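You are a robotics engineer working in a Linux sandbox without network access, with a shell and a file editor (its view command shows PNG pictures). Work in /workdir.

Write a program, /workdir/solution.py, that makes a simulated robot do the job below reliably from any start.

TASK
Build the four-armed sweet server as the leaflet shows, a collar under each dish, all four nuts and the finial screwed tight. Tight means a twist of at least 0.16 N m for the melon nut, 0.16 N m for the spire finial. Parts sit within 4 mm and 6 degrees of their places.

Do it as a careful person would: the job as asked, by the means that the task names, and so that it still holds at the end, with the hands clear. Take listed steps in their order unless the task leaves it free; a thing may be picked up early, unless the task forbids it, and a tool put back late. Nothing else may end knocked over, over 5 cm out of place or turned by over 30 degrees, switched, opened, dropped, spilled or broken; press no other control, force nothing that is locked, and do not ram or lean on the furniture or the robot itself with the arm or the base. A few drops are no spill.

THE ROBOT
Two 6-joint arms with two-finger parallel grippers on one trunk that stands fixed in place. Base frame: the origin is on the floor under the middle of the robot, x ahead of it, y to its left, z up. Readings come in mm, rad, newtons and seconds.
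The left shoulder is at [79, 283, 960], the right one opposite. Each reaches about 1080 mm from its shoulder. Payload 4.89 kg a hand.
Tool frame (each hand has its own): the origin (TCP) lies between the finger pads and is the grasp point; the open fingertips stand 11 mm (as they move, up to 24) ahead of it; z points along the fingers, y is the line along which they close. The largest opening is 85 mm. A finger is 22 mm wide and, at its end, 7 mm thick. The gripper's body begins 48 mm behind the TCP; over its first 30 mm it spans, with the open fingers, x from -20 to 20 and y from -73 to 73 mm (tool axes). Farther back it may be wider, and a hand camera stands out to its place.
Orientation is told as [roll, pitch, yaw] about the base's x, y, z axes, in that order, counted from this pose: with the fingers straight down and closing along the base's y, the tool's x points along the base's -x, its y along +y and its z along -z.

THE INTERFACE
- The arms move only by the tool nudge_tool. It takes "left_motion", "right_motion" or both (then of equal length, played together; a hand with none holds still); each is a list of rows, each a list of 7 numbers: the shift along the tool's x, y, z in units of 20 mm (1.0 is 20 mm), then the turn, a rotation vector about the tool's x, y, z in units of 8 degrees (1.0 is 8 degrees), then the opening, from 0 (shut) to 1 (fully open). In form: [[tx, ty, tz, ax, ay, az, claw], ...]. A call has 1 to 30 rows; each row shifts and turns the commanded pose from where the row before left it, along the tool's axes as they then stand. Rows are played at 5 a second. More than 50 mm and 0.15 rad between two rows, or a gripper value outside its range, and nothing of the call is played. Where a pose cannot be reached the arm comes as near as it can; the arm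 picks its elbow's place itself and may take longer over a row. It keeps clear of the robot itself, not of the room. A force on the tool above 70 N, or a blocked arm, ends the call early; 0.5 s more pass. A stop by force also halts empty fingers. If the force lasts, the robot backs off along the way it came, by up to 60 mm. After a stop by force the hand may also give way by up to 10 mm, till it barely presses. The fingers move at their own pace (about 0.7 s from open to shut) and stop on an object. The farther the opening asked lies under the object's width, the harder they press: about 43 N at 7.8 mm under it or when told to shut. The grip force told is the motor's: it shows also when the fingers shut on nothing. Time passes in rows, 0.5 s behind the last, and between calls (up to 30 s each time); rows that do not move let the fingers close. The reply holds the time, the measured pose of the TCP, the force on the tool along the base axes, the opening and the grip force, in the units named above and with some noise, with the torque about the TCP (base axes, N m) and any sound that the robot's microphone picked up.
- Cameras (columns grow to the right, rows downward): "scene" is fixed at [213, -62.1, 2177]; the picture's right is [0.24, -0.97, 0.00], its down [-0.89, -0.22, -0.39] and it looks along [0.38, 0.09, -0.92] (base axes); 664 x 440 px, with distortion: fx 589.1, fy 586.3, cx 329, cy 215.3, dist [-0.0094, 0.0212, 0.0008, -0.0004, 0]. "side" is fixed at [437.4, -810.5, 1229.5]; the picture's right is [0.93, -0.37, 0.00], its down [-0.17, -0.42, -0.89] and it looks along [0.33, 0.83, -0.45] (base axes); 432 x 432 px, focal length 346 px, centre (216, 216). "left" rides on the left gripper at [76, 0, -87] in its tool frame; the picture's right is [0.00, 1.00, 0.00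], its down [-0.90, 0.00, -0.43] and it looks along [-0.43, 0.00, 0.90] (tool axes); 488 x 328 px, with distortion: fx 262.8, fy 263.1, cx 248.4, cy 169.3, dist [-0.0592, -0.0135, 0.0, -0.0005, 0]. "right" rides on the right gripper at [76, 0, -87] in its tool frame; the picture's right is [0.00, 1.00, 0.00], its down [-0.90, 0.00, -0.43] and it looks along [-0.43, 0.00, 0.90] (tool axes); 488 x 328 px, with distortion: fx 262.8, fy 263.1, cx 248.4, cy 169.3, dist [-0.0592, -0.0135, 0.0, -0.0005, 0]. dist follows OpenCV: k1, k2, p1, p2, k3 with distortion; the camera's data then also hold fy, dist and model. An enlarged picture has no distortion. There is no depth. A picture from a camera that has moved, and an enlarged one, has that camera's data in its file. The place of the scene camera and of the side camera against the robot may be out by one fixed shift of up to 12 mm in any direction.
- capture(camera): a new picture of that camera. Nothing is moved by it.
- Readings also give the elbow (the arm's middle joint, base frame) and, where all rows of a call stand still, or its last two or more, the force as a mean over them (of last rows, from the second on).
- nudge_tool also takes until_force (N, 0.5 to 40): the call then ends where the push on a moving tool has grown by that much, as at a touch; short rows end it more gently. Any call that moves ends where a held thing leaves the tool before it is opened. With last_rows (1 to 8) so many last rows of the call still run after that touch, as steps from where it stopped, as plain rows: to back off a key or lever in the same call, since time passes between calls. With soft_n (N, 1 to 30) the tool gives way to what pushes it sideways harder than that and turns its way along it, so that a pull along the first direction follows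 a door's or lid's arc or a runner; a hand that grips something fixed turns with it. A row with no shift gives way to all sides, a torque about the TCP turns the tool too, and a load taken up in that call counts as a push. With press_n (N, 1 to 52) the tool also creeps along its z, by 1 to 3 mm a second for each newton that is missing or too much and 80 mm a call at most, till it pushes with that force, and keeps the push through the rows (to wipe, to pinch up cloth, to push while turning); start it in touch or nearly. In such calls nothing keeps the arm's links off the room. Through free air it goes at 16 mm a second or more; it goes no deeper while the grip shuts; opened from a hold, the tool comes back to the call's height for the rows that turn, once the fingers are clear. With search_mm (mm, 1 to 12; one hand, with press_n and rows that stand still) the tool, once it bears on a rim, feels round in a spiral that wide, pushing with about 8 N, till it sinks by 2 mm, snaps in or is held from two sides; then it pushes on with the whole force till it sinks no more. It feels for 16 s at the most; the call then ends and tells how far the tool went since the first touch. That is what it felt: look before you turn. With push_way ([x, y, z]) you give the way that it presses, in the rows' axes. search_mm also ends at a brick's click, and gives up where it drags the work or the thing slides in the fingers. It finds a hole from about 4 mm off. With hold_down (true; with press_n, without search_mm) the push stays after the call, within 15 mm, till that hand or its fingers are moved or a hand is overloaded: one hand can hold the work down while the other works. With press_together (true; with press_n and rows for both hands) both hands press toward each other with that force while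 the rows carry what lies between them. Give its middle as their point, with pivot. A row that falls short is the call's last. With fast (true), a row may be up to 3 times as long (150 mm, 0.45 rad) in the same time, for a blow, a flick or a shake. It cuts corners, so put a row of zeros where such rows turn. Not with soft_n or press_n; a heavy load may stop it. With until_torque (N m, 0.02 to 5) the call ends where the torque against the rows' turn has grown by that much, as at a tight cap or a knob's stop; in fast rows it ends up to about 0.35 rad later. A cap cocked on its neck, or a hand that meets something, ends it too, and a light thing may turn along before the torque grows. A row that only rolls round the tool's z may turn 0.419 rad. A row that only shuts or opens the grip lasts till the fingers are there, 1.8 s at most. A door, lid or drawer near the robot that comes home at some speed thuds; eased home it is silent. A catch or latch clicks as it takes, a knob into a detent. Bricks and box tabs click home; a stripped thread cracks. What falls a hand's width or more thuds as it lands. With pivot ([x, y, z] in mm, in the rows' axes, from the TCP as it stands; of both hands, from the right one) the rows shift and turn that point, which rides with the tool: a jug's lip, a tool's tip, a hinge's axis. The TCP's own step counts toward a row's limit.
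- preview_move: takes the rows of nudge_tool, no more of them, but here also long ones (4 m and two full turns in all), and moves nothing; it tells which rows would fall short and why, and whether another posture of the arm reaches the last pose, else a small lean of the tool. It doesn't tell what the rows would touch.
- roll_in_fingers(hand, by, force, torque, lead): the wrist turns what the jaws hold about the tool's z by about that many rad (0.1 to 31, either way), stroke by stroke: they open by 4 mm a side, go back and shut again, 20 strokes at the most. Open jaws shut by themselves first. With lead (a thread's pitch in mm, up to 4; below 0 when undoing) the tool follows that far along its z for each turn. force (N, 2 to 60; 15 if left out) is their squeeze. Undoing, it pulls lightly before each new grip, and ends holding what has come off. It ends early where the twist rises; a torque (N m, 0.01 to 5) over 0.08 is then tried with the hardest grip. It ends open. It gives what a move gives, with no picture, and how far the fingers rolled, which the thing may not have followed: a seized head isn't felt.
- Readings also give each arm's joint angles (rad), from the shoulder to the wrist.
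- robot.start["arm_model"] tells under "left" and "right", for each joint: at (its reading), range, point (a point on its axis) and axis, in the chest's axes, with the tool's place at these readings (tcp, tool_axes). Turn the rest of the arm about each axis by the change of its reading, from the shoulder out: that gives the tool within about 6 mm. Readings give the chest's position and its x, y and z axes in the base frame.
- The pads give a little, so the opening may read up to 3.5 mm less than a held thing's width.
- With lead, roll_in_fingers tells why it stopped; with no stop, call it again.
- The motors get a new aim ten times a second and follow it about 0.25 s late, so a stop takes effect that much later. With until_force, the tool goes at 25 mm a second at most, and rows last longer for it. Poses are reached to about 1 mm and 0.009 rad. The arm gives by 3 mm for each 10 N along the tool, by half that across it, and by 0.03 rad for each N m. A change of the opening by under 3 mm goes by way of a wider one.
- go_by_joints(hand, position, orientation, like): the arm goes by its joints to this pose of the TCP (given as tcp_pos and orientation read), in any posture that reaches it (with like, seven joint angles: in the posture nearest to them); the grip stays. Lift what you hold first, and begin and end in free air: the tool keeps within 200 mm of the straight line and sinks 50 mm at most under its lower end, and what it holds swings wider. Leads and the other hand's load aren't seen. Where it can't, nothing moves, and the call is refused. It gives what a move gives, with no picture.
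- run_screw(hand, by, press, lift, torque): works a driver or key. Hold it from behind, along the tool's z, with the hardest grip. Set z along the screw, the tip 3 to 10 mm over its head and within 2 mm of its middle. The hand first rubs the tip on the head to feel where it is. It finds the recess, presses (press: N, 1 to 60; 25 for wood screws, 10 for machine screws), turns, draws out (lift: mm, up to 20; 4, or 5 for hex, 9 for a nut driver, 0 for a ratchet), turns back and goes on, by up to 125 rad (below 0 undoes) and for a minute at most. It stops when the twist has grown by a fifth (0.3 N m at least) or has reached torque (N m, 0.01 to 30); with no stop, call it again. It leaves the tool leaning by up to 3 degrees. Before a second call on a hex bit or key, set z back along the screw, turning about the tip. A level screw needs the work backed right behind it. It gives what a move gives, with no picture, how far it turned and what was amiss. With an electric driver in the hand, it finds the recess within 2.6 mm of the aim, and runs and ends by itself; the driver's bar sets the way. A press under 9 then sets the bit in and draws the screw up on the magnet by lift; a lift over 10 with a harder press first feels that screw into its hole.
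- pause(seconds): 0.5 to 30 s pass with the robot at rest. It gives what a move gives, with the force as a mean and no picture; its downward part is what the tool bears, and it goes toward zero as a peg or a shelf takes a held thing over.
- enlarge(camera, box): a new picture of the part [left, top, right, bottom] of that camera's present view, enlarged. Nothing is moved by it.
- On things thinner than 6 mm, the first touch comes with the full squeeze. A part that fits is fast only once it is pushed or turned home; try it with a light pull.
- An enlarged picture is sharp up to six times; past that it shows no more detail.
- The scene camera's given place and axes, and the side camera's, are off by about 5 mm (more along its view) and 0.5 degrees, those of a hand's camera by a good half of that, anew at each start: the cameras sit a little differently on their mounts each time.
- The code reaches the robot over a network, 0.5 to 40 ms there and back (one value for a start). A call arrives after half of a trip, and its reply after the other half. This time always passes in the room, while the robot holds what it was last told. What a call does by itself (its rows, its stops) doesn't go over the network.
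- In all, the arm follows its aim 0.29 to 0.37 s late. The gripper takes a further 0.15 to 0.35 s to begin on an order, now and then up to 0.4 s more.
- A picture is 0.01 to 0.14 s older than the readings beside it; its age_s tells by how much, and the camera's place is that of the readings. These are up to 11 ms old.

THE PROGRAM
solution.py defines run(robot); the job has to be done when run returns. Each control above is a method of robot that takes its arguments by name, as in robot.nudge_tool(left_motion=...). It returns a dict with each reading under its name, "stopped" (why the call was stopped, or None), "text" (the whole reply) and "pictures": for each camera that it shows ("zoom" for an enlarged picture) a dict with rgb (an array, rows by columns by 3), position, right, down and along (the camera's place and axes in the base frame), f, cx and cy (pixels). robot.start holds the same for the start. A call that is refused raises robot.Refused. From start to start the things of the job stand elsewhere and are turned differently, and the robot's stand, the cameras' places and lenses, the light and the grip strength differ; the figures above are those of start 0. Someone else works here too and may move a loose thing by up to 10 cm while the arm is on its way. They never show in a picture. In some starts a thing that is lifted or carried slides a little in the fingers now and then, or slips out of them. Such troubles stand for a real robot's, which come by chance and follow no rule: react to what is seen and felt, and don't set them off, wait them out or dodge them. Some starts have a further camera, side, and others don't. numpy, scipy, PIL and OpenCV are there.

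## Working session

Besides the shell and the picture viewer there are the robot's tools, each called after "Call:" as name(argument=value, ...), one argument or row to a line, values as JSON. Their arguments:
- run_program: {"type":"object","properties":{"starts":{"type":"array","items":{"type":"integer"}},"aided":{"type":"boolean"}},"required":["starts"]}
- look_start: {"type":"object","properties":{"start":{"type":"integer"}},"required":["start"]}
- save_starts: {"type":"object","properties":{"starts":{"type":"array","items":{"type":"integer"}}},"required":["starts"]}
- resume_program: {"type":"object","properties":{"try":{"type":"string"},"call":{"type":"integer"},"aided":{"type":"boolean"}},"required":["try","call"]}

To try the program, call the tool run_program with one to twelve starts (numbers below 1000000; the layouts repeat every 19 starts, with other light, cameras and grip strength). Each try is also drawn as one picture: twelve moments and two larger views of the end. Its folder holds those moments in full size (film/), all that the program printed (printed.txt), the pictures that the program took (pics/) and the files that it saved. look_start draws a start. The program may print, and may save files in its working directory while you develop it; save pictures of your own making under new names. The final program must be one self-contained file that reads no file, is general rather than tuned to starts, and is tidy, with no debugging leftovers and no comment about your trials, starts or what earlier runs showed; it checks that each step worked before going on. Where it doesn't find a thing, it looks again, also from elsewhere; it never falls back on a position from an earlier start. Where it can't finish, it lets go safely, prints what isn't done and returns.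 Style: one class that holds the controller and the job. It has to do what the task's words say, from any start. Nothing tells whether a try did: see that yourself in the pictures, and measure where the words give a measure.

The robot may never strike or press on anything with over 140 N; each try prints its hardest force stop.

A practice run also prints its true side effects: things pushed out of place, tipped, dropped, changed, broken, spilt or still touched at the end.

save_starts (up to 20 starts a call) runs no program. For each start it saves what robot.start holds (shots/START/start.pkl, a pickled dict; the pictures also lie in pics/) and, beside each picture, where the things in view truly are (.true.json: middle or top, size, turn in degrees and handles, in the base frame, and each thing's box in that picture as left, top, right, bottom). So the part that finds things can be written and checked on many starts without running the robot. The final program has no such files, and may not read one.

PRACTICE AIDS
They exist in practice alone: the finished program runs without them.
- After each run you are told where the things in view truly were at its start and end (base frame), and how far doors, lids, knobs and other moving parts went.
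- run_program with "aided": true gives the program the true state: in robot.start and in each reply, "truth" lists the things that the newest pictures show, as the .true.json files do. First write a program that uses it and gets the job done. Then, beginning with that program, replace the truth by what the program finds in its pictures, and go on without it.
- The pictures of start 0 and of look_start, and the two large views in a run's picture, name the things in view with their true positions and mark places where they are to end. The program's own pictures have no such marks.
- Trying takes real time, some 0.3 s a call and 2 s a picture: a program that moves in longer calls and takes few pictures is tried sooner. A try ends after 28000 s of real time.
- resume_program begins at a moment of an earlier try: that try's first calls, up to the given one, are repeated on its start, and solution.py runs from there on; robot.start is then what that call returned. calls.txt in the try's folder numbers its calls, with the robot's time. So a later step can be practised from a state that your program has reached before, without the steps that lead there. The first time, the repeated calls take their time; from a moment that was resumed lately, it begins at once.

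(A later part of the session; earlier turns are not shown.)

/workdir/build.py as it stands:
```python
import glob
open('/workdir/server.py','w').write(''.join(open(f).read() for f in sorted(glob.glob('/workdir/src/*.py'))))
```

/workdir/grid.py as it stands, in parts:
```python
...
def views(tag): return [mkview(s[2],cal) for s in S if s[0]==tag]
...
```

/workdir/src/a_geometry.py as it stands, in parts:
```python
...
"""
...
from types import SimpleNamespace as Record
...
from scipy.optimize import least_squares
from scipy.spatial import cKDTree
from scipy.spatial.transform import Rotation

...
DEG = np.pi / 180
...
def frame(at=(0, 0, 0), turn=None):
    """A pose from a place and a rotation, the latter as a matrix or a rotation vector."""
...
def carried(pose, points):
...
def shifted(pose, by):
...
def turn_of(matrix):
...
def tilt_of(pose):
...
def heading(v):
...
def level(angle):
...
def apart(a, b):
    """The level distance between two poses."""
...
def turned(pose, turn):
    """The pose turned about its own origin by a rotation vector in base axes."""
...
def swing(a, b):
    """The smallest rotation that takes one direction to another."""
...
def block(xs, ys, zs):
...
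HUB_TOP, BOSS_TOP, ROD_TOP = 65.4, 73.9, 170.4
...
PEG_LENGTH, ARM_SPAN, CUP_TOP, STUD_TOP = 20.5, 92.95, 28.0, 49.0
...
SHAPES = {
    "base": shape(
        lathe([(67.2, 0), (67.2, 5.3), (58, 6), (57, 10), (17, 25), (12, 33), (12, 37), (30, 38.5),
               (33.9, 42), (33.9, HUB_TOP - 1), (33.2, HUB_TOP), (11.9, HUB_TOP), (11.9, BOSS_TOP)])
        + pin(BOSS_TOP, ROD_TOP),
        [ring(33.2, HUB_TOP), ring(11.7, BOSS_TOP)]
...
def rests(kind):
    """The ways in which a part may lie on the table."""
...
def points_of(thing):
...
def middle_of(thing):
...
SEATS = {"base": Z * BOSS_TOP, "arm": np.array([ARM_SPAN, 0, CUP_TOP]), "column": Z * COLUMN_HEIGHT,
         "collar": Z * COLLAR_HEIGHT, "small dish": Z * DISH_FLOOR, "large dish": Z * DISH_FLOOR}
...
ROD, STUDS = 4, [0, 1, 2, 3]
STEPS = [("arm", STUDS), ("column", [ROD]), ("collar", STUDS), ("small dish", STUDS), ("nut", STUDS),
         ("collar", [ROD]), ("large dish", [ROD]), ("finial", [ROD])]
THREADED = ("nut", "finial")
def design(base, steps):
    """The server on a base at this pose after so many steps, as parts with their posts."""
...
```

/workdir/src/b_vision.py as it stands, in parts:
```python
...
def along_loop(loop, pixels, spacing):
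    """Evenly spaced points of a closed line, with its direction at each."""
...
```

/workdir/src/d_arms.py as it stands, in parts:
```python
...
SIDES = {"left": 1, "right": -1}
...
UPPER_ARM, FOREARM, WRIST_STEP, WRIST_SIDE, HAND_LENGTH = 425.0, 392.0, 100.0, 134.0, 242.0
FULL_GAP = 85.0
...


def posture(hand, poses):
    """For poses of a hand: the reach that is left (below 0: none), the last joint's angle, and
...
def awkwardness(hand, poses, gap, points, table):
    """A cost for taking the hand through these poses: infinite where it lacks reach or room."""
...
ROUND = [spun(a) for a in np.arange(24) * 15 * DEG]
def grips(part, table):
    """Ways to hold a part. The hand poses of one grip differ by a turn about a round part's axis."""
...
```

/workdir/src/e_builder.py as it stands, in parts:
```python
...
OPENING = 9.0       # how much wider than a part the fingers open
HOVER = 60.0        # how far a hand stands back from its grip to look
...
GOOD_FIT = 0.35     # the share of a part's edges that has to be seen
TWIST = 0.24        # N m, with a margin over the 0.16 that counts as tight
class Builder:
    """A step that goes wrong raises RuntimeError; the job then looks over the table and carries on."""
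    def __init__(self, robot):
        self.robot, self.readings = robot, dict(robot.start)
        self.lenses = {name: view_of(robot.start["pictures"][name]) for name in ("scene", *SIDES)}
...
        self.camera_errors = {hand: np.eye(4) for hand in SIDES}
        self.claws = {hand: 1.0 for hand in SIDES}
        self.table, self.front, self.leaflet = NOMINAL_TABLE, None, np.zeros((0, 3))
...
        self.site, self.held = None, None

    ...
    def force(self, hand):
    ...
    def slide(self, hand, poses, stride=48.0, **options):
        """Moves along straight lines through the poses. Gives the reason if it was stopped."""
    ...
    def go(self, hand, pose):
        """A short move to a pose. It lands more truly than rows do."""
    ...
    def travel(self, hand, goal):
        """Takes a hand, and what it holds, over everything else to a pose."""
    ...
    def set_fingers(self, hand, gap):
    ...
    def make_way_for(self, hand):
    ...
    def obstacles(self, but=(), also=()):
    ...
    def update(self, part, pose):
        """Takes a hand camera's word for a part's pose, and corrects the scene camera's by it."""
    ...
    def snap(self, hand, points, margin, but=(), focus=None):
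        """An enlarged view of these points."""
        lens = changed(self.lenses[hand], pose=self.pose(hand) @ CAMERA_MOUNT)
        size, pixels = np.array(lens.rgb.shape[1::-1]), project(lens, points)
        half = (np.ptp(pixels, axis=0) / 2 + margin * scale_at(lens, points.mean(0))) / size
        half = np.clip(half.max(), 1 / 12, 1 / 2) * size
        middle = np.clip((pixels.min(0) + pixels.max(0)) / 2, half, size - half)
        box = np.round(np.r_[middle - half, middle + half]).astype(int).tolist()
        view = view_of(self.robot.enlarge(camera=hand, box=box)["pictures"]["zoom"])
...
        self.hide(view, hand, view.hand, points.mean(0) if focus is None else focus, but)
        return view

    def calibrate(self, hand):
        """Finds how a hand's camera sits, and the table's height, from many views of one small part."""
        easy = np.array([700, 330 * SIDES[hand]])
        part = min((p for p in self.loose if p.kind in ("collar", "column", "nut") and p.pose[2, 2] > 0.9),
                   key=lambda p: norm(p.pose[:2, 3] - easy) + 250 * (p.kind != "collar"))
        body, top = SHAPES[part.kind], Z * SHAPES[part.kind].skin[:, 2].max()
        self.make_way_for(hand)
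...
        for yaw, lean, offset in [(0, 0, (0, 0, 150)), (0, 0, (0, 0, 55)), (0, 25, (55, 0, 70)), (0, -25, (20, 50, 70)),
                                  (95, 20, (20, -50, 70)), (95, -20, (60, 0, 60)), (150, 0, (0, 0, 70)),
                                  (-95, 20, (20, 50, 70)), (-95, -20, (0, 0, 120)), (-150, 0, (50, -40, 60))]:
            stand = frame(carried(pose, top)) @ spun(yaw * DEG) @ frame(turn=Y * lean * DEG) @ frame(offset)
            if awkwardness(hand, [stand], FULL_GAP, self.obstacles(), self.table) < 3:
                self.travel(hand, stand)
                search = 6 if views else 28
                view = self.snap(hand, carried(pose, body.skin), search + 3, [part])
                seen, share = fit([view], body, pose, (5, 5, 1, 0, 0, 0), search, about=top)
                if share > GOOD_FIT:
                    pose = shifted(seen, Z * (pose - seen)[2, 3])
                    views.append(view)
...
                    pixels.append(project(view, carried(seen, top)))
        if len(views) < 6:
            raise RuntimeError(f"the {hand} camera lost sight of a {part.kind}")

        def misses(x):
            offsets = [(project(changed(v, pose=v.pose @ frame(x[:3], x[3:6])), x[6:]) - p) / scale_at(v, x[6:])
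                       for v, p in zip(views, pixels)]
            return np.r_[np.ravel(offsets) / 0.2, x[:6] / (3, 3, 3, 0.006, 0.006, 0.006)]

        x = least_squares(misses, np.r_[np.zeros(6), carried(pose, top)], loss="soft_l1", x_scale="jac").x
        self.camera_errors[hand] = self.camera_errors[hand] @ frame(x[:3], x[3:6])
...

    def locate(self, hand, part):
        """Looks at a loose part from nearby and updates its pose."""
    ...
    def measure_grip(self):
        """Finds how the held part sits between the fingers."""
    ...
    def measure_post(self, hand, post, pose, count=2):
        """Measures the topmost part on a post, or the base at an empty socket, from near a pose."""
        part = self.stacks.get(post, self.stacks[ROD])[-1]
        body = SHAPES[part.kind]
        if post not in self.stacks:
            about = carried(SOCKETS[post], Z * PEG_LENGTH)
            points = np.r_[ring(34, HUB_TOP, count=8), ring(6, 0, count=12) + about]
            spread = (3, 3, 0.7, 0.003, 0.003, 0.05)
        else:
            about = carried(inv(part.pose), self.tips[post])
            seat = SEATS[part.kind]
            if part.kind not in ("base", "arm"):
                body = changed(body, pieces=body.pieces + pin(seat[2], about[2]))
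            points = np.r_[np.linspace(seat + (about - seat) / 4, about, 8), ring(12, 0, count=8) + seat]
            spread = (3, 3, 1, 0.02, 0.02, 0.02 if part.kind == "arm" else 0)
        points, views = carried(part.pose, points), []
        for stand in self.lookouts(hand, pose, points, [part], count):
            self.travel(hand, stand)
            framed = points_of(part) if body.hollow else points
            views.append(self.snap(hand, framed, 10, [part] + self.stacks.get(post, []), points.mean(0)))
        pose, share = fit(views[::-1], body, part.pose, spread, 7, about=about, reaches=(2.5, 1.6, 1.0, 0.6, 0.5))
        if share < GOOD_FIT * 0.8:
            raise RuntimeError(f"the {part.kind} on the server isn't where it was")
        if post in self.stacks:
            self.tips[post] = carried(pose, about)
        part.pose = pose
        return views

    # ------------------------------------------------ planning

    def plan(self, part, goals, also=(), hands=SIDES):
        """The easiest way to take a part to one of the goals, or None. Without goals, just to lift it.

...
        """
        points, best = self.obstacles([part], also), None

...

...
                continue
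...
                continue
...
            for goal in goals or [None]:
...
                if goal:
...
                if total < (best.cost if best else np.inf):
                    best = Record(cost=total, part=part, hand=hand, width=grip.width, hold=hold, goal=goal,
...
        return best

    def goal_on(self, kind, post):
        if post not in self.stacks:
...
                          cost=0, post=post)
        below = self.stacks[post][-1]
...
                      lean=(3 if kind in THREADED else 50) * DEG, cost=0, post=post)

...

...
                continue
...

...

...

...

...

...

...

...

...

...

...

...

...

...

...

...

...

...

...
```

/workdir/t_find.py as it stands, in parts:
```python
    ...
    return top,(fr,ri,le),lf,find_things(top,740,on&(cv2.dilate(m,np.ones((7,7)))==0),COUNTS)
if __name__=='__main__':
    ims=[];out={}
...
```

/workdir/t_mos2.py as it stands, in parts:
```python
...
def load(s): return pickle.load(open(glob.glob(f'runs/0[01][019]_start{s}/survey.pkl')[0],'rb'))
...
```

```bash
cd /workdir
python - <<'E'
s=open('src/d_arms.py').read()
s=s.replace("FULL_GAP = 85.0\n","FULL_GAP = 85.0\nCAMERA_MOUNT = frame((-76.3, 0, 86.55), -Y * 25.47 * DEG) @ frame(turn=np.c_[Y, X, -Z])\n")
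open('src/d_arms.py','w').write(s)
s=open('src/e_builder.py').read()
s=s.replace("        self.mounts = {hand: inv(self.pose(hand)) @ self.lenses[hand].pose for hand in SIDES}\n",
"        self.camera_shifts = {hand: (self.pose(hand) @ CAMERA_MOUNT - self.lenses[hand].pose)[:3, 3] for hand in SIDES}\n")
s=s.replace('''        view.hand = view.pose @ inv(self.mounts[hand])
        view.pose = view.pose @ self.camera_errors[hand]
''','''        view.hand = shifted(view.pose, self.camera_shifts[hand]) @ inv(CAMERA_MOUNT)
        view.pose = view.hand @ CAMERA_MOUNT @ self.camera_errors[hand]
''')
s=s.replace("self.mounts[hand]","CAMERA_MOUNT")
s=s.replace("views, pixels, pose = [], [], part.pose","views, pixels, shifts, pose = [], [], [], part.pose")
s=s.replace("""                    views.append(view)
                    pixels""","""                    views.append(view)
                    shifts.append((self.pose(hand) - view.hand)[:3, 3])
                    pixels""")
s=s.replace("""        self.table = x[8] - top[2]
        self.update(part, frame(x[6:] - top))
""","""        self.camera_shifts[hand] = self.camera_shifts[hand] + np.mean(shifts, 0)
        foot = x[6:] + np.mean(shifts, 0) - top
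        self.table = foot[2]
        self.update(part, frame(foot))
""")
s=s.replace("self.loose, self.racks, self.stacks, self.landmarks = [], [], {}, []","self.loose, self.racks, self.landmarks = [], [], []\n        self.stacks, self.tips = {}, {}")
s=s.replace('''    def tip(self, post):
        return self.tips[post]

''','').replace("self.tip(post)","self.tips[post]")
i=s.index("    # ------------------------------------------------ planning")
s=s[:i]+'''    # ------------------------------------------------ planning

    def plan(self, part, goals, also=(), hands=SIDES):
        """The easiest way to take a part to one of the goals, or None. Without goals, just to lift it.

        A goal has poses for the part, the height from which it is lowered, and the lean it allows.
        """
        points, best = self.obstacles([part], also), None

        def easiest(hand, poses, rise, gap):
            costs = [awkwardness(hand, [pose, shifted(pose, Z * rise), pose @ frame(Z * HOVER)], gap, points,
                                 self.table) + abs(posture(hand, pose).roll) / 8 for pose in poses]
            return min(zip(costs, range(len(costs))), default=(np.inf, None))

        for grip, hand in product(grips(part, self.table), hands):
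            extra, gap = 3 * grip.lean + 4 * grip.spare, grip.width + OPENING
            if best and best.cost < extra + 1:
                continue
            cost, index = easiest(hand, grip.poses, LIFT, gap)
            if cost == np.inf:
                continue
            hold = inv(part.pose) @ grip.poses[index]
            for goal in goals or [None]:
                more, targets = 0, goal and [pose for pose in goal.poses if tilt_of(pose @ hold) < goal.lean]
                if goal:
                    more, index = easiest(hand, [pose @ hold for pose in targets], goal.rise, gap)
                total = cost + extra + more + (goal.cost if goal else 0)
                if total < (best.cost if best else np.inf):
                    best = Record(cost=total, part=part, hand=hand, width=grip.width, hold=hold, goal=goal,
                                  target=goal and targets[index])
        return best

    def goal_on(self, kind, post):
        if post not in self.stacks:
            return Record(poses=[self.stacks[ROD][0].pose @ SOCKETS[post]], rise=PEG_LENGTH + 12, lean=50 * DEG,
                          cost=0, post=post)
        below = self.stacks[post][-1]
        seat = frame(np.r_[self.tips[post][:2], carried(below.pose, SEATS[below.kind])[2]])
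        return Record(poses=[seat @ turn for turn in ROUND], rise=self.tips[post][2] - seat[2, 3] + 12,
                      lean=(3 if kind in THREADED else 50) * DEG, cost=0, post=post)

    def reach_over(self, places):
        """For each hand, whether it can stand upright over each place."""
        poses = np.array([frame(place) for place in places])
        return np.array([posture(hand, poses).slack > 22 for hand in SIDES])

    def choose_site(self, base):
        """Where to build: the hands must stand upright over every screw, with few parts in the way."""
        others = [part for part in self.loose if part is not base]
        middles = np.array([middle_of(part)[:2] for part in others])
        radii = np.array([norm(points_of(part)[:, :2] - middle, axis=1).max() for part, middle in zip(others, middles)])
        late = np.array([part.kind not in ("arm", "column", "collar") for part in others])
        fixed, best = cKDTree(self.obstacles(self.loose)[:, :2]), (np.inf, None)
        grid = product(np.arange(self.front + 85, 880, 20), np.arange(-320, 320, 20), np.arange(0, 90, 15) * DEG)
        for site in [base.pose] + [frame((x, y, self.table), Z * yaw) for x, y, yaw in grid]:
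            screws = np.array([part.pose[:3, 3] for part in design(site, len(STEPS)) if part.kind in THREADED])
            reach = self.reach_over(screws + Z * 60)
            if not reach.any(0).all() or fixed.query(site[:2, 3])[0] < 85 or fixed.query(screws[:, :2])[0].min() < 20:
                continue
            gaps = norm(middles[:, None] - screws[:, :2], axis=2) - radii[:, None]
            in_the_way = (gaps[:, ROD] < 90) | (gaps[:, STUDS].min(1) < np.where(late, 65, 25))
            way = np.linspace(base.pose[:2, 3], site[:2, 3], 8)
            passed = norm(middles[:, None] - way, axis=2).min(1) - radii < 70
            cost = (in_the_way.sum() + 0.3 * passed.sum() + 0.6 * (~reach).sum() + apart(site, base.pose) / 200
                    + 2 * (site is not base.pose))
            best = min(best, (cost, site), key=lambda option: option[0])
        if best[1] is None:
            raise RuntimeError("no room to build within reach")
        return best[1]

    def free_spots(self, part, onward):
        """Goals on the table, clear of all things and of the server to be, the best first.
        A hand that reaches them also reaches one of the onward places."""
        rest = rests(part.kind)[0]
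        radius = norm(carried(rest, SHAPES[part.kind].skin)[:, :2], axis=1).max()
        taken = self.obstacles([part])[:, :2]
        server = np.vstack([points_of(p) for p in design(self.site, len(STEPS))])[:, :2]
        ys = self.obstacles()[:, 1]
        spots = block(np.arange(self.front + radius + 20, 960, 15), np.arange(ys.min() + radius, ys.max() - radius, 15),
                      [self.table])
        gaps = np.minimum(cKDTree(taken).query(spots[:, :2])[0], cKDTree(server).query(spots[:, :2])[0] - 25) - radius
        reach = self.reach_over(spots + Z * 110)
        useful = self.reach_over(onward).any(1) if len(onward) else np.ones(2, bool)
        costs = norm(spots - middle_of(part), axis=1) / 150 + 3 * np.exp(-gaps / 15) + ~reach.all(0) / 2
        costs[(gaps < 12) | ~reach[useful].any(0)] = np.inf
        while costs.min() < np.inf:
            spot = spots[costs.argmin()]
            yield Record(poses=[frame(spot) @ turn @ rest for turn in ROUND], rise=LIFT, lean=55 * DEG, cost=0)
            costs[norm(spots - spot, axis=1) < 50] = np.inf

    # ------------------------------------------------ handling

    def go_gently(self, hand, pose, limit=8):
        stopped = self.slide(hand, [pose], until_force=limit)
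        if stopped:
            raise RuntimeError(f"the {hand} hand met something: {stopped}")

    def take(self, plan):
        """Looks at a part, grips it as planned and lifts it. False if the look calls for a new plan."""
        hand, part, kind, gap = plan.hand, plan.part, plan.part.kind, plan.width + OPENING
        self.make_way_for(hand)
        self.claws[hand] = gap / FULL_GAP
        self.travel(hand, part.pose @ plan.hold @ frame(Z * HOVER))
        before = part.pose
        self.locate(hand, part)
        grasp = shifted(before, (part.pose - before)[:3, 3]) @ plan.hold if kind == "base" else part.pose @ plan.hold
        plan.hold = inv(part.pose) @ grasp
        if part.kind != kind or awkwardness(hand, [grasp], gap, self.obstacles([part]), self.table) == np.inf:
            return False
        self.go_gently(hand, grasp @ frame(Z * 6))
        self.go(hand, grasp)
        self.set_fingers(hand, 0)
        self.held = Record(hand=hand, part=part, width=plan.width, grip=inv(self.pose(hand)) @ part.pose)
        if not -3.6 < self.gap(hand) - plan.width < 3:
            raise RuntimeError(f"the fingers missed the {kind}")
        self.go_gently(hand, shifted(grasp, Z * LIFT), 35)
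        return True

    def aligned(self, target):
        """The hand pose that puts the held part at a pose. A round part keeps its turn in the hand."""
        if self.held.part.kind != "arm":
            held = self.pose(self.held.hand) @ self.held.grip
            target = frame(target[:3, 3], turned(held, swing(held[:3, 2], target[:3, 2]))[:3, :3])
        return target @ inv(self.held.grip)

    def settle(self, hand, pose):
        """Moves till the held part's origin is truly where this hand pose puts it."""
        aim = pose
        for _ in range(4):
            self.go(hand, aim)
            miss = (pose - self.pose(hand))[:3] @ self.held.grip[:, 3]
            if norm(miss[:2]) < 0.3:
                break
            aim = shifted(aim, 0.7 * miss)
        return aim

    def touch_down(self, hand, depth, force=3.0):
        """Lowers the held part till it bears on something. Gives its pose then."""
        self.slide(hand, [shifted(self.pose(hand), -Z * depth)], stride=1.0, until_force=force)
        return self.pose(hand) @ self.held.grip

    def let_go(self):
        hand, part = self.held.hand, self.held.part
        part.pose = self.pose(hand) @ self.held.grip
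        self.set_fingers(hand, self.held.width + OPENING)
        self.held = None
        self.slide(hand, [self.pose(hand) @ frame(Z * HOVER)])

    def shift(self, plan):
        """Takes a part to another place on the table."""
        if self.take(plan):
            hand, part = plan.hand, plan.part
            self.travel(hand, shifted(plan.target @ plan.hold, Z * LIFT))
            self.measure_grip()
            pose = self.aligned(plan.target)
            self.go_gently(hand, shifted(pose, Z * 5))
            self.go(hand, shifted(pose, Z * 2))
            self.touch_down(hand, 6)
            self.let_go()
            part.pose[2, 3] = plan.target[2, 3]
            self.locate(hand, part)

    def set_aside(self, part, goals=()):
        """Moves a part to a free spot from which it can go on to a goal. False if there is none."""
        onward = [goal.poses[0][:3, 3] + Z * 60 for goal in goals]
        lift = self.plan(part, [])
        for spot in islice(self.free_spots(part, onward), 12 if lift else 0):
            plan = self.plan(part, [spot])
            if plan:
                self.shift(plan)
                return True
        return False

    def thread_on(self, hand, pose, depth):
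        """Feels the held part onto its pin or into its socket, which is that deep. True if it went."""
        for offset in [np.zeros(3)] + [1.2 * level(a * 60 * DEG) for a in range(6)]:
            aim = self.settle(hand, shifted(pose, offset + Z * (depth + 2)))
            free = self.force(hand)
            for sunk in (3, 5, 7):
                self.go(hand, shifted(aim, -Z * sunk))
                if (self.force(hand) - free)[2] > 3:
                    break
            else:
                return True
        self.go(hand, shifted(pose, Z * (depth + 12)))
        return False

    def line_up(self, plan):
        """Measures the post and the held part. Gives the hand's pose for the part's seat, and how
        far above that the part first meets the post."""
        hand, post = plan.hand, plan.goal.post
        self.measure_post(hand, post, shifted(plan.target @ plan.hold, Z * (plan.goal.rise + 12)))
        self.measure_grip()
        plan.goal = self.goal_on(plan.part.kind, post)
        plan.target = min(plan.goal.poses, key=lambda pose: norm(turn_of(pose @ inv(plan.target))))
        self.travel(hand, shifted(self.aligned(plan.target), Z * plan.goal.rise))
        return self.aligned(plan.target), plan.goal.rise - 12

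    def insert(self, plan):
        """Puts the held part on its post, down to its seat."""
        hand, part = plan.hand, plan.part
        for _ in range(3):
            pose, depth = self.line_up(plan)
            if self.thread_on(hand, pose, depth):
                left = (self.pose(hand) - pose)[2, 3]
                if left > 8:
                    self.slide(hand, [shifted(self.pose(hand), -Z * (left - 5))], stride=3.0, until_force=6)
                end = self.touch_down(hand, 9, 4)
                if abs(end[2, 3] - plan.target[2, 3]) < 2.5:
                    self.let_go()
                    return
                self.slide(hand, [shifted(pose, Z * (depth + 12))], stride=5.0)
        raise RuntimeError(f"the {part.kind} won't go onto its post")

    def record(self, plan):
        part, post = plan.part, plan.goal.post
        self.loose = [other for other in self.loose if other is not part]
        part.pose = plan.target
        if post not in self.stacks:
            self.tips[post] = carried(part.pose, np.array([ARM_SPAN, 0, STUD_TOP]))
        self.stacks.setdefault(post, []).append(part)

    # ------------------------------------------------ the job

    def in_the_way(self, part, server):
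        near = cKDTree(np.vstack([points_of(p) for p in server])).query(points_of(part))[0].min()
        return near < 15 or (near < 330 and self.plan(part, [], server) is None)

    def clear_way(self, steps):
        """Sets aside one part that the server would hit or shut in after so many steps. False if none."""
        server = design(self.site, steps)
        return any(self.set_aside(part) for part in self.loose if part.kind != "base" and self.in_the_way(part, server))

    def stand_base(self):
        base = next(part for part in self.loose if part.kind == "base")
        if apart(base.pose, self.site) > 8:
            goal = Record(poses=[self.site @ turn for turn in ROUND[::6]], rise=LIFT, lean=50 * DEG, cost=0)
            self.shift(self.plan(base, [goal]))
        self.loose = [part for part in self.loose if part is not base]
        self.site, self.stacks[ROD], self.tips[ROD] = base.pose, [base], carried(base.pose, Z * ROD_TOP)

    def mount(self, kind, posts):
        goals = [self.goal_on(kind, post) for post in posts]
        parts = sorted((part for part in self.loose if part.kind == kind), key=lambda part: apart(part.pose, self.site))
        plan = next(filter(None, (self.plan(part, goals) for part in parts)), None)
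        if plan is None:
            if not any(self.set_aside(part, goals) for part in parts):
                raise RuntimeError(f"no {kind} can be brought to the server")
        elif self.take(plan):
            self.insert(plan)
            self.record(plan)
            return plan


def run(robot):
    Builder(robot).run()
'''
s=s.replace("GOOD_FIT = 0.35 ","LIFT = 28.0         # how far a part is lifted straight up before it is carried\nGOOD_FIT = 0.35 ")
open('src/e_builder.py','w').write(s)
s=open('src/a_geometry.py').read()
s=s.replace("from itertools import product","from itertools import islice, product").replace("from scipy.spatial.transform","from scipy.spatial import cKDTree\nfrom scipy.spatial.transform")
open('src/a_geometry.py','w').write(s)
E
python build.py; cat > t_plan.py <<'E'
"""offline planner dry run on the saved surveys"""
from dbg import *
import sys,time
class Dry(Builder):
    def __init__(s,n):
        e,lf,F=pickle.load(open(f'shots/{n}/found.pkl','rb'))
        s.table,s.front=740.,e[0];s.held=None;s.stacks={};s.tips={};s.log=[]
        foot=along_loop(lf,lf[:,:2],8)[0];s.leaflet=np.vstack([foot+Z*z for z in range(0,330,10)])
        s.loose=[f for f in F if f.kind!='rack'];s.racks=[f for f in F if f.kind=='rack']
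    def note(s,p,w): s.log.append('%s%s%s%d%s'%(w,p.part.kind[:5].replace(' ',''),p.hand[0].upper(),round(tilt_of(p.part.pose@p.hold)/DEG),'' if p.cost<9 else '(%.0f)'%p.cost))
    def shift(s,p): s.note(p,'>');p.part.pose=p.target
    def take(s,p): s.note(p,'');return True
    def insert(s,p): pass
if __name__=='__main__':
  for n in map(int,sys.argv[1:]):
    t=time.time();b=Dry(n);base=[p for p in b.loose if p.kind=='base'][0];b0=base.pose
    try:
        b.site=b.choose_site(base)
        for k in range(20):
            if not b.clear_way(0): break
        b.stand_base()
        for i,(kind,posts) in enumerate(STEPS,1):
            for k in range(20):
                if not b.clear_way(i): break
            posts=list(posts)
            for k in range(14):
                if not posts: break
                p=b.mount(kind,posts)
                if p: posts.remove(p.goal.post)
            if posts: raise RuntimeError('loop '+kind)
        r='ok'
    except Exception as e: r='FAIL '+repr(e)
    print(n,r,'%.0fs'%(time.time()-t),b0[:2,3].round(),b.site[:2,3].round(),round(heading(b.site[:,0])/DEG)%90,' '.join(l for l in b.log if l[0]=='>' or '(' in l or not l.endswith(('L0','R0','27'))))
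E
export OMP_NUM_THREADS=1 OPENBLAS_NUM_THREADS=1; timeout 500 python t_plan.py 0 1
```

```text
0 ok 43s [920.  16.] [ 678. -140.] 60 >armL0 >nutR0 >baseL22 armL22 armL22 armR46(11) >armR22 armR38 collaR12 collaL22
1 ok 29s [ 796. -138.] [648.  60.] 30 >smallR27 >baseR0 armR46(10) armR22 armR22 armR46(11) collaR12 collaR22
```

```bash
cd /workdir && ls && wc -l src/*.py
```

```text
__pycache__
build.py
cal0.npy
cal1.npy
cal1.py
dbg.py
dev.py
find_all.sh
grid.py
kin.py
maps.py
mont.py
pics
runs
server.py
shots
solution.py
src
start0
t_dim.py
t_fg.py
t_find.py
t_geo.py
t_mos.py
t_mos2.py
t_plan.py
t_rack.py
truth.py
vis0.py
xlib.py
  232 src/a_geometry.py
  194 src/b_vision.py
  119 src/c_survey.py
  157 src/d_arms.py
  564 src/e_builder.py
 1266 total
```

```bash
cd /workdir && cat src/a_geometry.py && cat dev.py && cat solution.py
```

```text
"""Builds the four-armed sweet server.

Lengths are in mm and angles in rad. A pose is a 4 x 4 matrix. A part's frame has its origin
under the middle of its foot (for a scroll arm: of its peg), with z up.
"""
from itertools import islice, product
from types import SimpleNamespace as Record

import cv2
import numpy as np
from numpy.linalg import inv, norm
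from scipy.optimize import least_squares
from scipy.spatial import cKDTree
from scipy.spatial.transform import Rotation

X, Y, Z = np.eye(3)
DEG = np.pi / 180


# ---------------------------------------------------------------- poses

def unit(v):
    return v / norm(v, axis=-1, keepdims=True)


def frame(at=(0, 0, 0), turn=None):
    """A pose from a place and a rotation, the latter as a matrix or a rotation vector."""
    pose = np.eye(4)
    pose[:3, 3] = at
    if turn is not None:
        pose[:3, :3] = turn if np.ndim(turn) == 2 else cv2.Rodrigues(np.array(turn, float))[0]
    return pose


def carried(pose, points):
    return points @ pose[:3, :3].T + pose[:3, 3]


def shifted(pose, by):
    return frame(by) @ pose


def turn_of(matrix):
    return Rotation.from_matrix(matrix[:3, :3]).as_rotvec()


def tilt_of(pose):
    return np.arccos(np.clip(pose[2, 2], -1, 1))


def heading(v):
    return np.arctan2(v[1], v[0])


def level(angle):
    return np.array([np.cos(angle), np.sin(angle), 0.0])


def apart(a, b):
    """The level distance between two poses."""
    return norm(a[:2, 3] - b[:2, 3])


def spun(angle):
    return frame(turn=Z * angle)


def turned(pose, turn):
    """The pose turned about its own origin by a rotation vector in base axes."""
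    return frame(pose[:3, 3], frame(turn=turn)[:3, :3] @ pose[:3, :3])


def swing(a, b):
    """The smallest rotation that takes one direction to another."""
    across = np.cross(a, b)
    return unit(across + 1e-12) * np.arctan2(norm(across), a @ b)


def between(a, b, share):
    return shifted(turned(a, share * turn_of(b @ inv(a))), share * (b - a)[:3, 3])


# ---------------------------------------------------------------- the parts

def ring(radius, z, x=0.0, count=60):
    a = np.arange(count) * 2 * np.pi / count
    return np.c_[x + radius * np.cos(a), radius * np.sin(a), np.full(count, z)]


def lathe(profile, x=0.0):
    """Convex pieces of a turned body, from its (radius, height) profile."""
    return [np.r_[ring(*low, x), ring(*high, x)] for low, high in zip(profile, profile[1:])]


def block(xs, ys, zs):
    return np.array(list(product(xs, ys, zs)), float)


def tube(path, radius):
    ball = np.vstack([ring(radius * np.cos(a), radius * np.sin(a), count=20)
                      for a in np.linspace(-1.5, 1.5, 11)])
    knots = [np.array([x, 0, z]) for x, z in path]
    return [np.r_[ball + a, ball + b] for a, b in zip(knots, knots[1:])]


def oblong(xs, ys, z):
    return block(xs, ys, [z])[[0, 2, 3, 1]]


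def skin(pieces, pitch=4.0):
    """Points over convex pieces, for checks of room."""
    points = []
    for piece in pieces:
        if len(piece) == 8:
            points.append(block(*(np.linspace(low, high, int((high - low) / pitch) + 2)
                                  for low, high in zip(piece[0], piece[-1]))))
        else:
            low, high = np.split(piece, 2)
            points.append(np.vstack(np.linspace(low, high, int(norm(high - low, axis=1).max() / pitch) + 2)))
    points = np.vstack(points)
    return points[np.unique(np.round(points / pitch), axis=0, return_index=True)[1]]


def shape(pieces, creases=(), hollow=False):
    """Convex pieces give a body's outline; creases are closed edges seen from above."""
    return Record(pieces=pieces, creases=list(creases), hollow=hollow, skin=skin(pieces))


def pin(foot, tip, x=0.0):
    return lathe([(2.9, foot), (2.9, tip - 1.6), (2.1, tip)], x)


def dish(radius, floor):
    return shape(lathe([(floor, 0), (radius - 1.2, 17.5), (radius, 18.2), (radius, 19.5)]),
                 [ring(radius, 19.5), ring(radius - 2.2, 19.5), ring(BORE, DISH_FLOOR)], hollow=True)


BORE = 3.55
DISH_FLOOR = 2.5
COLLAR_HEIGHT = 9.6
COLUMN_HEIGHT = 74.3
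HUB_TOP, BOSS_TOP, ROD_TOP = 65.4, 73.9, 170.4
SOCKET_RADIUS = 21.05
PEG_LENGTH, ARM_SPAN, CUP_TOP, STUD_TOP = 20.5, 92.95, 28.0, 49.0
RACK_TOP = 22.5
SOCKETS = [spun(k * np.pi / 2) @ frame((SOCKET_RADIUS, 0, HUB_TOP - PEG_LENGTH)) for k in range(4)]

SHAPES = {
    "base": shape(
        lathe([(67.2, 0), (67.2, 5.3), (58, 6), (57, 10), (17, 25), (12, 33), (12, 37), (30, 38.5),
               (33.9, 42), (33.9, HUB_TOP - 1), (33.2, HUB_TOP), (11.9, HUB_TOP), (11.9, BOSS_TOP)])
        + pin(BOSS_TOP, ROD_TOP),
        [ring(33.2, HUB_TOP), ring(11.7, BOSS_TOP)]
        + [carried(s, oblong((-5.8, 5.8), (-5.8, 5.8), PEG_LENGTH)) for s in SOCKETS]),
    "arm": shape(
        [block((-4.4, 4.4), (-4.4, 4.4), (0.5, PEG_LENGTH)),
         block((-6.5, 14.4), (-6.1, 6.1), (PEG_LENGTH, 28.5))]
        + tube([(14, 26), (24, 31), (29, 31.6), (34, 30), (38, 26.7), (55, 6.6), (59, 3.3),
                (64, 2.4), (87, 2.4), (91.5, 4.4), (ARM_SPAN, 9), (ARM_SPAN, 17)], 4.63)
        + lathe([(5, 17), (11.46, 24.5), (11.46, CUP_TOP)], ARM_SPAN) + pin(CUP_TOP, STUD_TOP, ARM_SPAN),
        [ring(11.46, CUP_TOP, ARM_SPAN)]),
    "column": shape(
        lathe([(26, 0), (26, 2.3), (12, 5), (8.7, 13), (14.05, 25.6), (13.3, 36.9), (7.15, 61.3),
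               (11.5, 69.9), (11.5, COLUMN_HEIGHT)]),
        [ring(11.5, COLUMN_HEIGHT), ring(3.4, COLUMN_HEIGHT)]),
    "collar": shape(
        lathe([(10.8, 0), (12.2, 1.8), (12.75, 7.1), (14.09, 9.07), (14.09, COLLAR_HEIGHT)]),
        [ring(14.09, COLLAR_HEIGHT), ring(BORE, COLLAR_HEIGHT)]),
    "small dish": dish(45.0, 32.0),
    "large dish": dish(60.0, 48.0),
    "nut": shape(lathe([(9, 0), (9, 2.5), (7, 4), (12.25, 10.4), (12.25, 19.4), (11, 21.4), (3.8, 26.7)])),
    "finial": shape(lathe([(10.65, 0), (10.65, 2.3), (7.2, 5.5), (12.7, 12.1), (12.7, 21.5), (5.5, 28.8),
                           (6.2, 33.5), (0.8, 47.4)])),
    "rack": shape([block((-16, 16), (-105, 105), (0, RACK_TOP)), block((-11.5, 11.5), (-126.5, 126.5), (0, 3))],
                  [oblong((-5.4, 5.4), (y - 5.4, y + 5.4), RACK_TOP) for y in (-82, -27.4, 27.4, 82)]
                  + [oblong((-16, 16), (-105, 105), RACK_TOP)]),
}
COUNTS = {"base": 1, "large dish": 1, "small dish": 4, "rack": 1, "column": 1, "arm": 4, "collar": 5,
          "finial": 1, "nut": 4}
TILTS = {"arm": [(0, -1, 0), (84, 0, 0), (-84, 0, 0)]}


def resting(kind, turn):
    """A part turned that way, with its middle over the origin and its lowest point at z = 0."""
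    points = carried(frame(turn=turn), np.vstack(SHAPES[kind].pieces))
    low, high = points.min(0), points.max(0)
    return frame((-(low + high)[0] / 2, -(low + high)[1] / 2, -low[2]), turn)


def rests(kind):
    """The ways in which a part may lie on the table."""
    poses = []
    for tilt in TILTS.get(kind, [(0, 0, 0)]):
        turns = 1 if tilt[0] % 180 == 0 and kind != "arm" else 36
        poses += [spun(k * 2 * np.pi / turns) @ resting(kind, np.radians(tilt)) for k in range(turns)]
    return poses


def points_of(thing):
    return carried(thing.pose, SHAPES[thing.kind].skin)


def middle_of(thing):
    points = points_of(thing)
    return (points.min(0) + points.max(0)) / 2


def corners_of(points, margin=0.0):
    return block(*zip(points.min(0) - margin, points.max(0) + margin))


# What the next part on a pin rests on, in the frame of the part below it.
SEATS = {"base": Z * BOSS_TOP, "arm": np.array([ARM_SPAN, 0, CUP_TOP]), "column": Z * COLUMN_HEIGHT,
         "collar": Z * COLLAR_HEIGHT, "small dish": Z * DISH_FLOOR, "large dish": Z * DISH_FLOOR}
# The leaflet's steps after the base: which part goes on which posts. Posts 0 to 3 are the sockets
# with their arms' studs, post 4 is the rod.
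ROD, STUDS = 4, [0, 1, 2, 3]
STEPS = [("arm", STUDS), ("column", [ROD]), ("collar", STUDS), ("small dish", STUDS), ("nut", STUDS),
         ("collar", [ROD]), ("large dish", [ROD]), ("finial", [ROD])]
THREADED = ("nut", "finial")


def design(base, steps):
    """The server on a base at this pose after so many steps, as parts with their posts."""
    parts, tops = [Record(kind="base", pose=base, post=ROD)], {}
    tops[ROD] = parts[0]
    for kind, posts in STEPS[:steps]:
        for post in posts:
            pose = tops[post].pose @ frame(SEATS[tops[post].kind]) if post in tops else base @ SOCKETS[post]
            tops[post] = Record(kind=kind, pose=pose, post=post)
            parts.append(tops[post])
    return parts
"""development wrapper: logs, overlays, checkpoints"""
import sys,os,pickle,time,traceback
sys.path.insert(0,'/workdir')
import server
from server import *
from dbg import overlay,sheet
from PIL import Image
np.set_printoptions(precision=2,suppress=True,linewidth=200)
class Tap:
    def __init__(s,robot,n=0): s.r=robot;s.n=n;s.start=robot.start;s.Refused=robot.Refused;s.verbose=False;s.t=0
    def __getattr__(s,name):
        f=getattr(s.r,name)
        def g(**k):
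            s.n+=1;r=f(**k);s.t=r.get('t',s.t)
            h=k.get('hand') or ('left' if 'left_motion' in k else 'right')
            if name!='enlarge' and (s.verbose or r['stopped'] or name=='roll_in_fingers' or 'sound' in r['text']):
                print(f'  #{s.n} {name[:5]} {h[0]} t{r["t"]:.0f}',np.array(r[h+'_tcp_pos']),'F',np.array(r[h+'_ft_force']),'gap',r[h+'_finger_gap'],r['stopped'] or '',{a:b for a,b in r.items() if 'sound' in a} or '')
                if name=='roll_in_fingers': print('   ',k,[l for l in r['text'].split('\n') if not l.startswith(('left_','right_','chest','t:'))])
            return r
        return g
G=Record(tap=None,k=0,quiet=False)
_fit=server.fit
def fit_logged(views,body,pose,spread,*a,**k):
    out=_fit(views,body,pose,spread,*a,**k)
    if hasattr(views[0],'hand'):
        who=sys._getframe(1).f_code.co_name;who=sys._getframe(2).f_code.co_name if who.startswith('<') else who
        name=next((n for n,b in SHAPES.items() if b.pieces[0] is body.pieces[0]),'pin')
        ab=np.array(k.get('about',a[2] if len(a)>2 else (0,0,0)),float);G.k+=1
        d=carried(out[0],ab)-carried(pose,ab)
        print(f'  fit{G.k} #{G.tap.n} {who} {name} {out[1]:.2f} d',d,'w',np.degrees(turn_of(out[0]@inv(pose))).round(1))
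        for j,v in enumerate(views):
            w=changed(v,rgb=(v.rgb*np.where(v.hidden[...,None]>0,np.array([.7,.7,1]),1)).astype(np.uint8))
            Image.fromarray(overlay(w,[(body,out[0])],f'{G.k} {who} {name} {out[1]:.2f}')).save(f'fit{G.k:03d}{"abc"[j]}.jpg',quality=88)
        pickle.dump(([changed(v,tones=None,rgb=cv2.imencode('.png',v.rgb)[1],hidden=cv2.imencode('.png',v.hidden)[1]) for v in views],name,body if name=='pin' or body is not SHAPES[name] else None,pose,spread,a,k,out),open(f'fit{G.k:03d}.pkl','wb'))
    return out
server.fit=fit_logged
def save(b,tag):
    d={k:v for k,v in vars(b).items() if k not in('robot',)}
    d['readings']={k:v for k,v in d['readings'].items() if k!='pictures'}
    d['lenses']={k:changed(v,tones=None,rgb=np.zeros(v.rgb.shape,bool)[...,:0],hidden=None) for k,v in d['lenses'].items()}
    pickle.dump(d,open(f'state_{b.robot.n}.pkl','wb'));print(f'== {tag} call {b.robot.n} t {b.robot.t:.0f} wall {time.time()-G.t0:.0f}')
def begin(robot,state=None,cls=None):
    G.t0=time.time();cls=cls or Builder
    if state is None:
        G.tap=Tap(robot);return cls(G.tap)
    G.tap=Tap(robot,int(state.split('_')[-1][:-4]));b=cls.__new__(cls)
    vars(b).update(pickle.load(open('/workdir/runs/'+state,'rb')));b.robot=G.tap
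    return b
import sys; sys.path.insert(0,'/workdir')
from dev import *
def run(robot):
    b=begin(robot); b.tips={}
    snap=b.snap
    def s2(hand,*a,**k):
        v=snap(hand,*a,**k); d=v.hand@inv(b.pose(hand)); print('   pic-reading',(v.hand-b.pose(hand))[:3,3],turn_of(d)*1000,v.rgb.shape); return v
    b.snap=s2
    b.survey(); print([(t.kind,t.pose[:2,3].round()) for t in b.loose if t.kind in THREADED])
    for h in SIDES:
        b.calibrate(h); print(h,b.camera_errors[h][:3,3],turn_of(b.camera_errors[h])*1000,b.table,b.landmarks[-1])
    del b.snap
    save(b,'calibrated')
```

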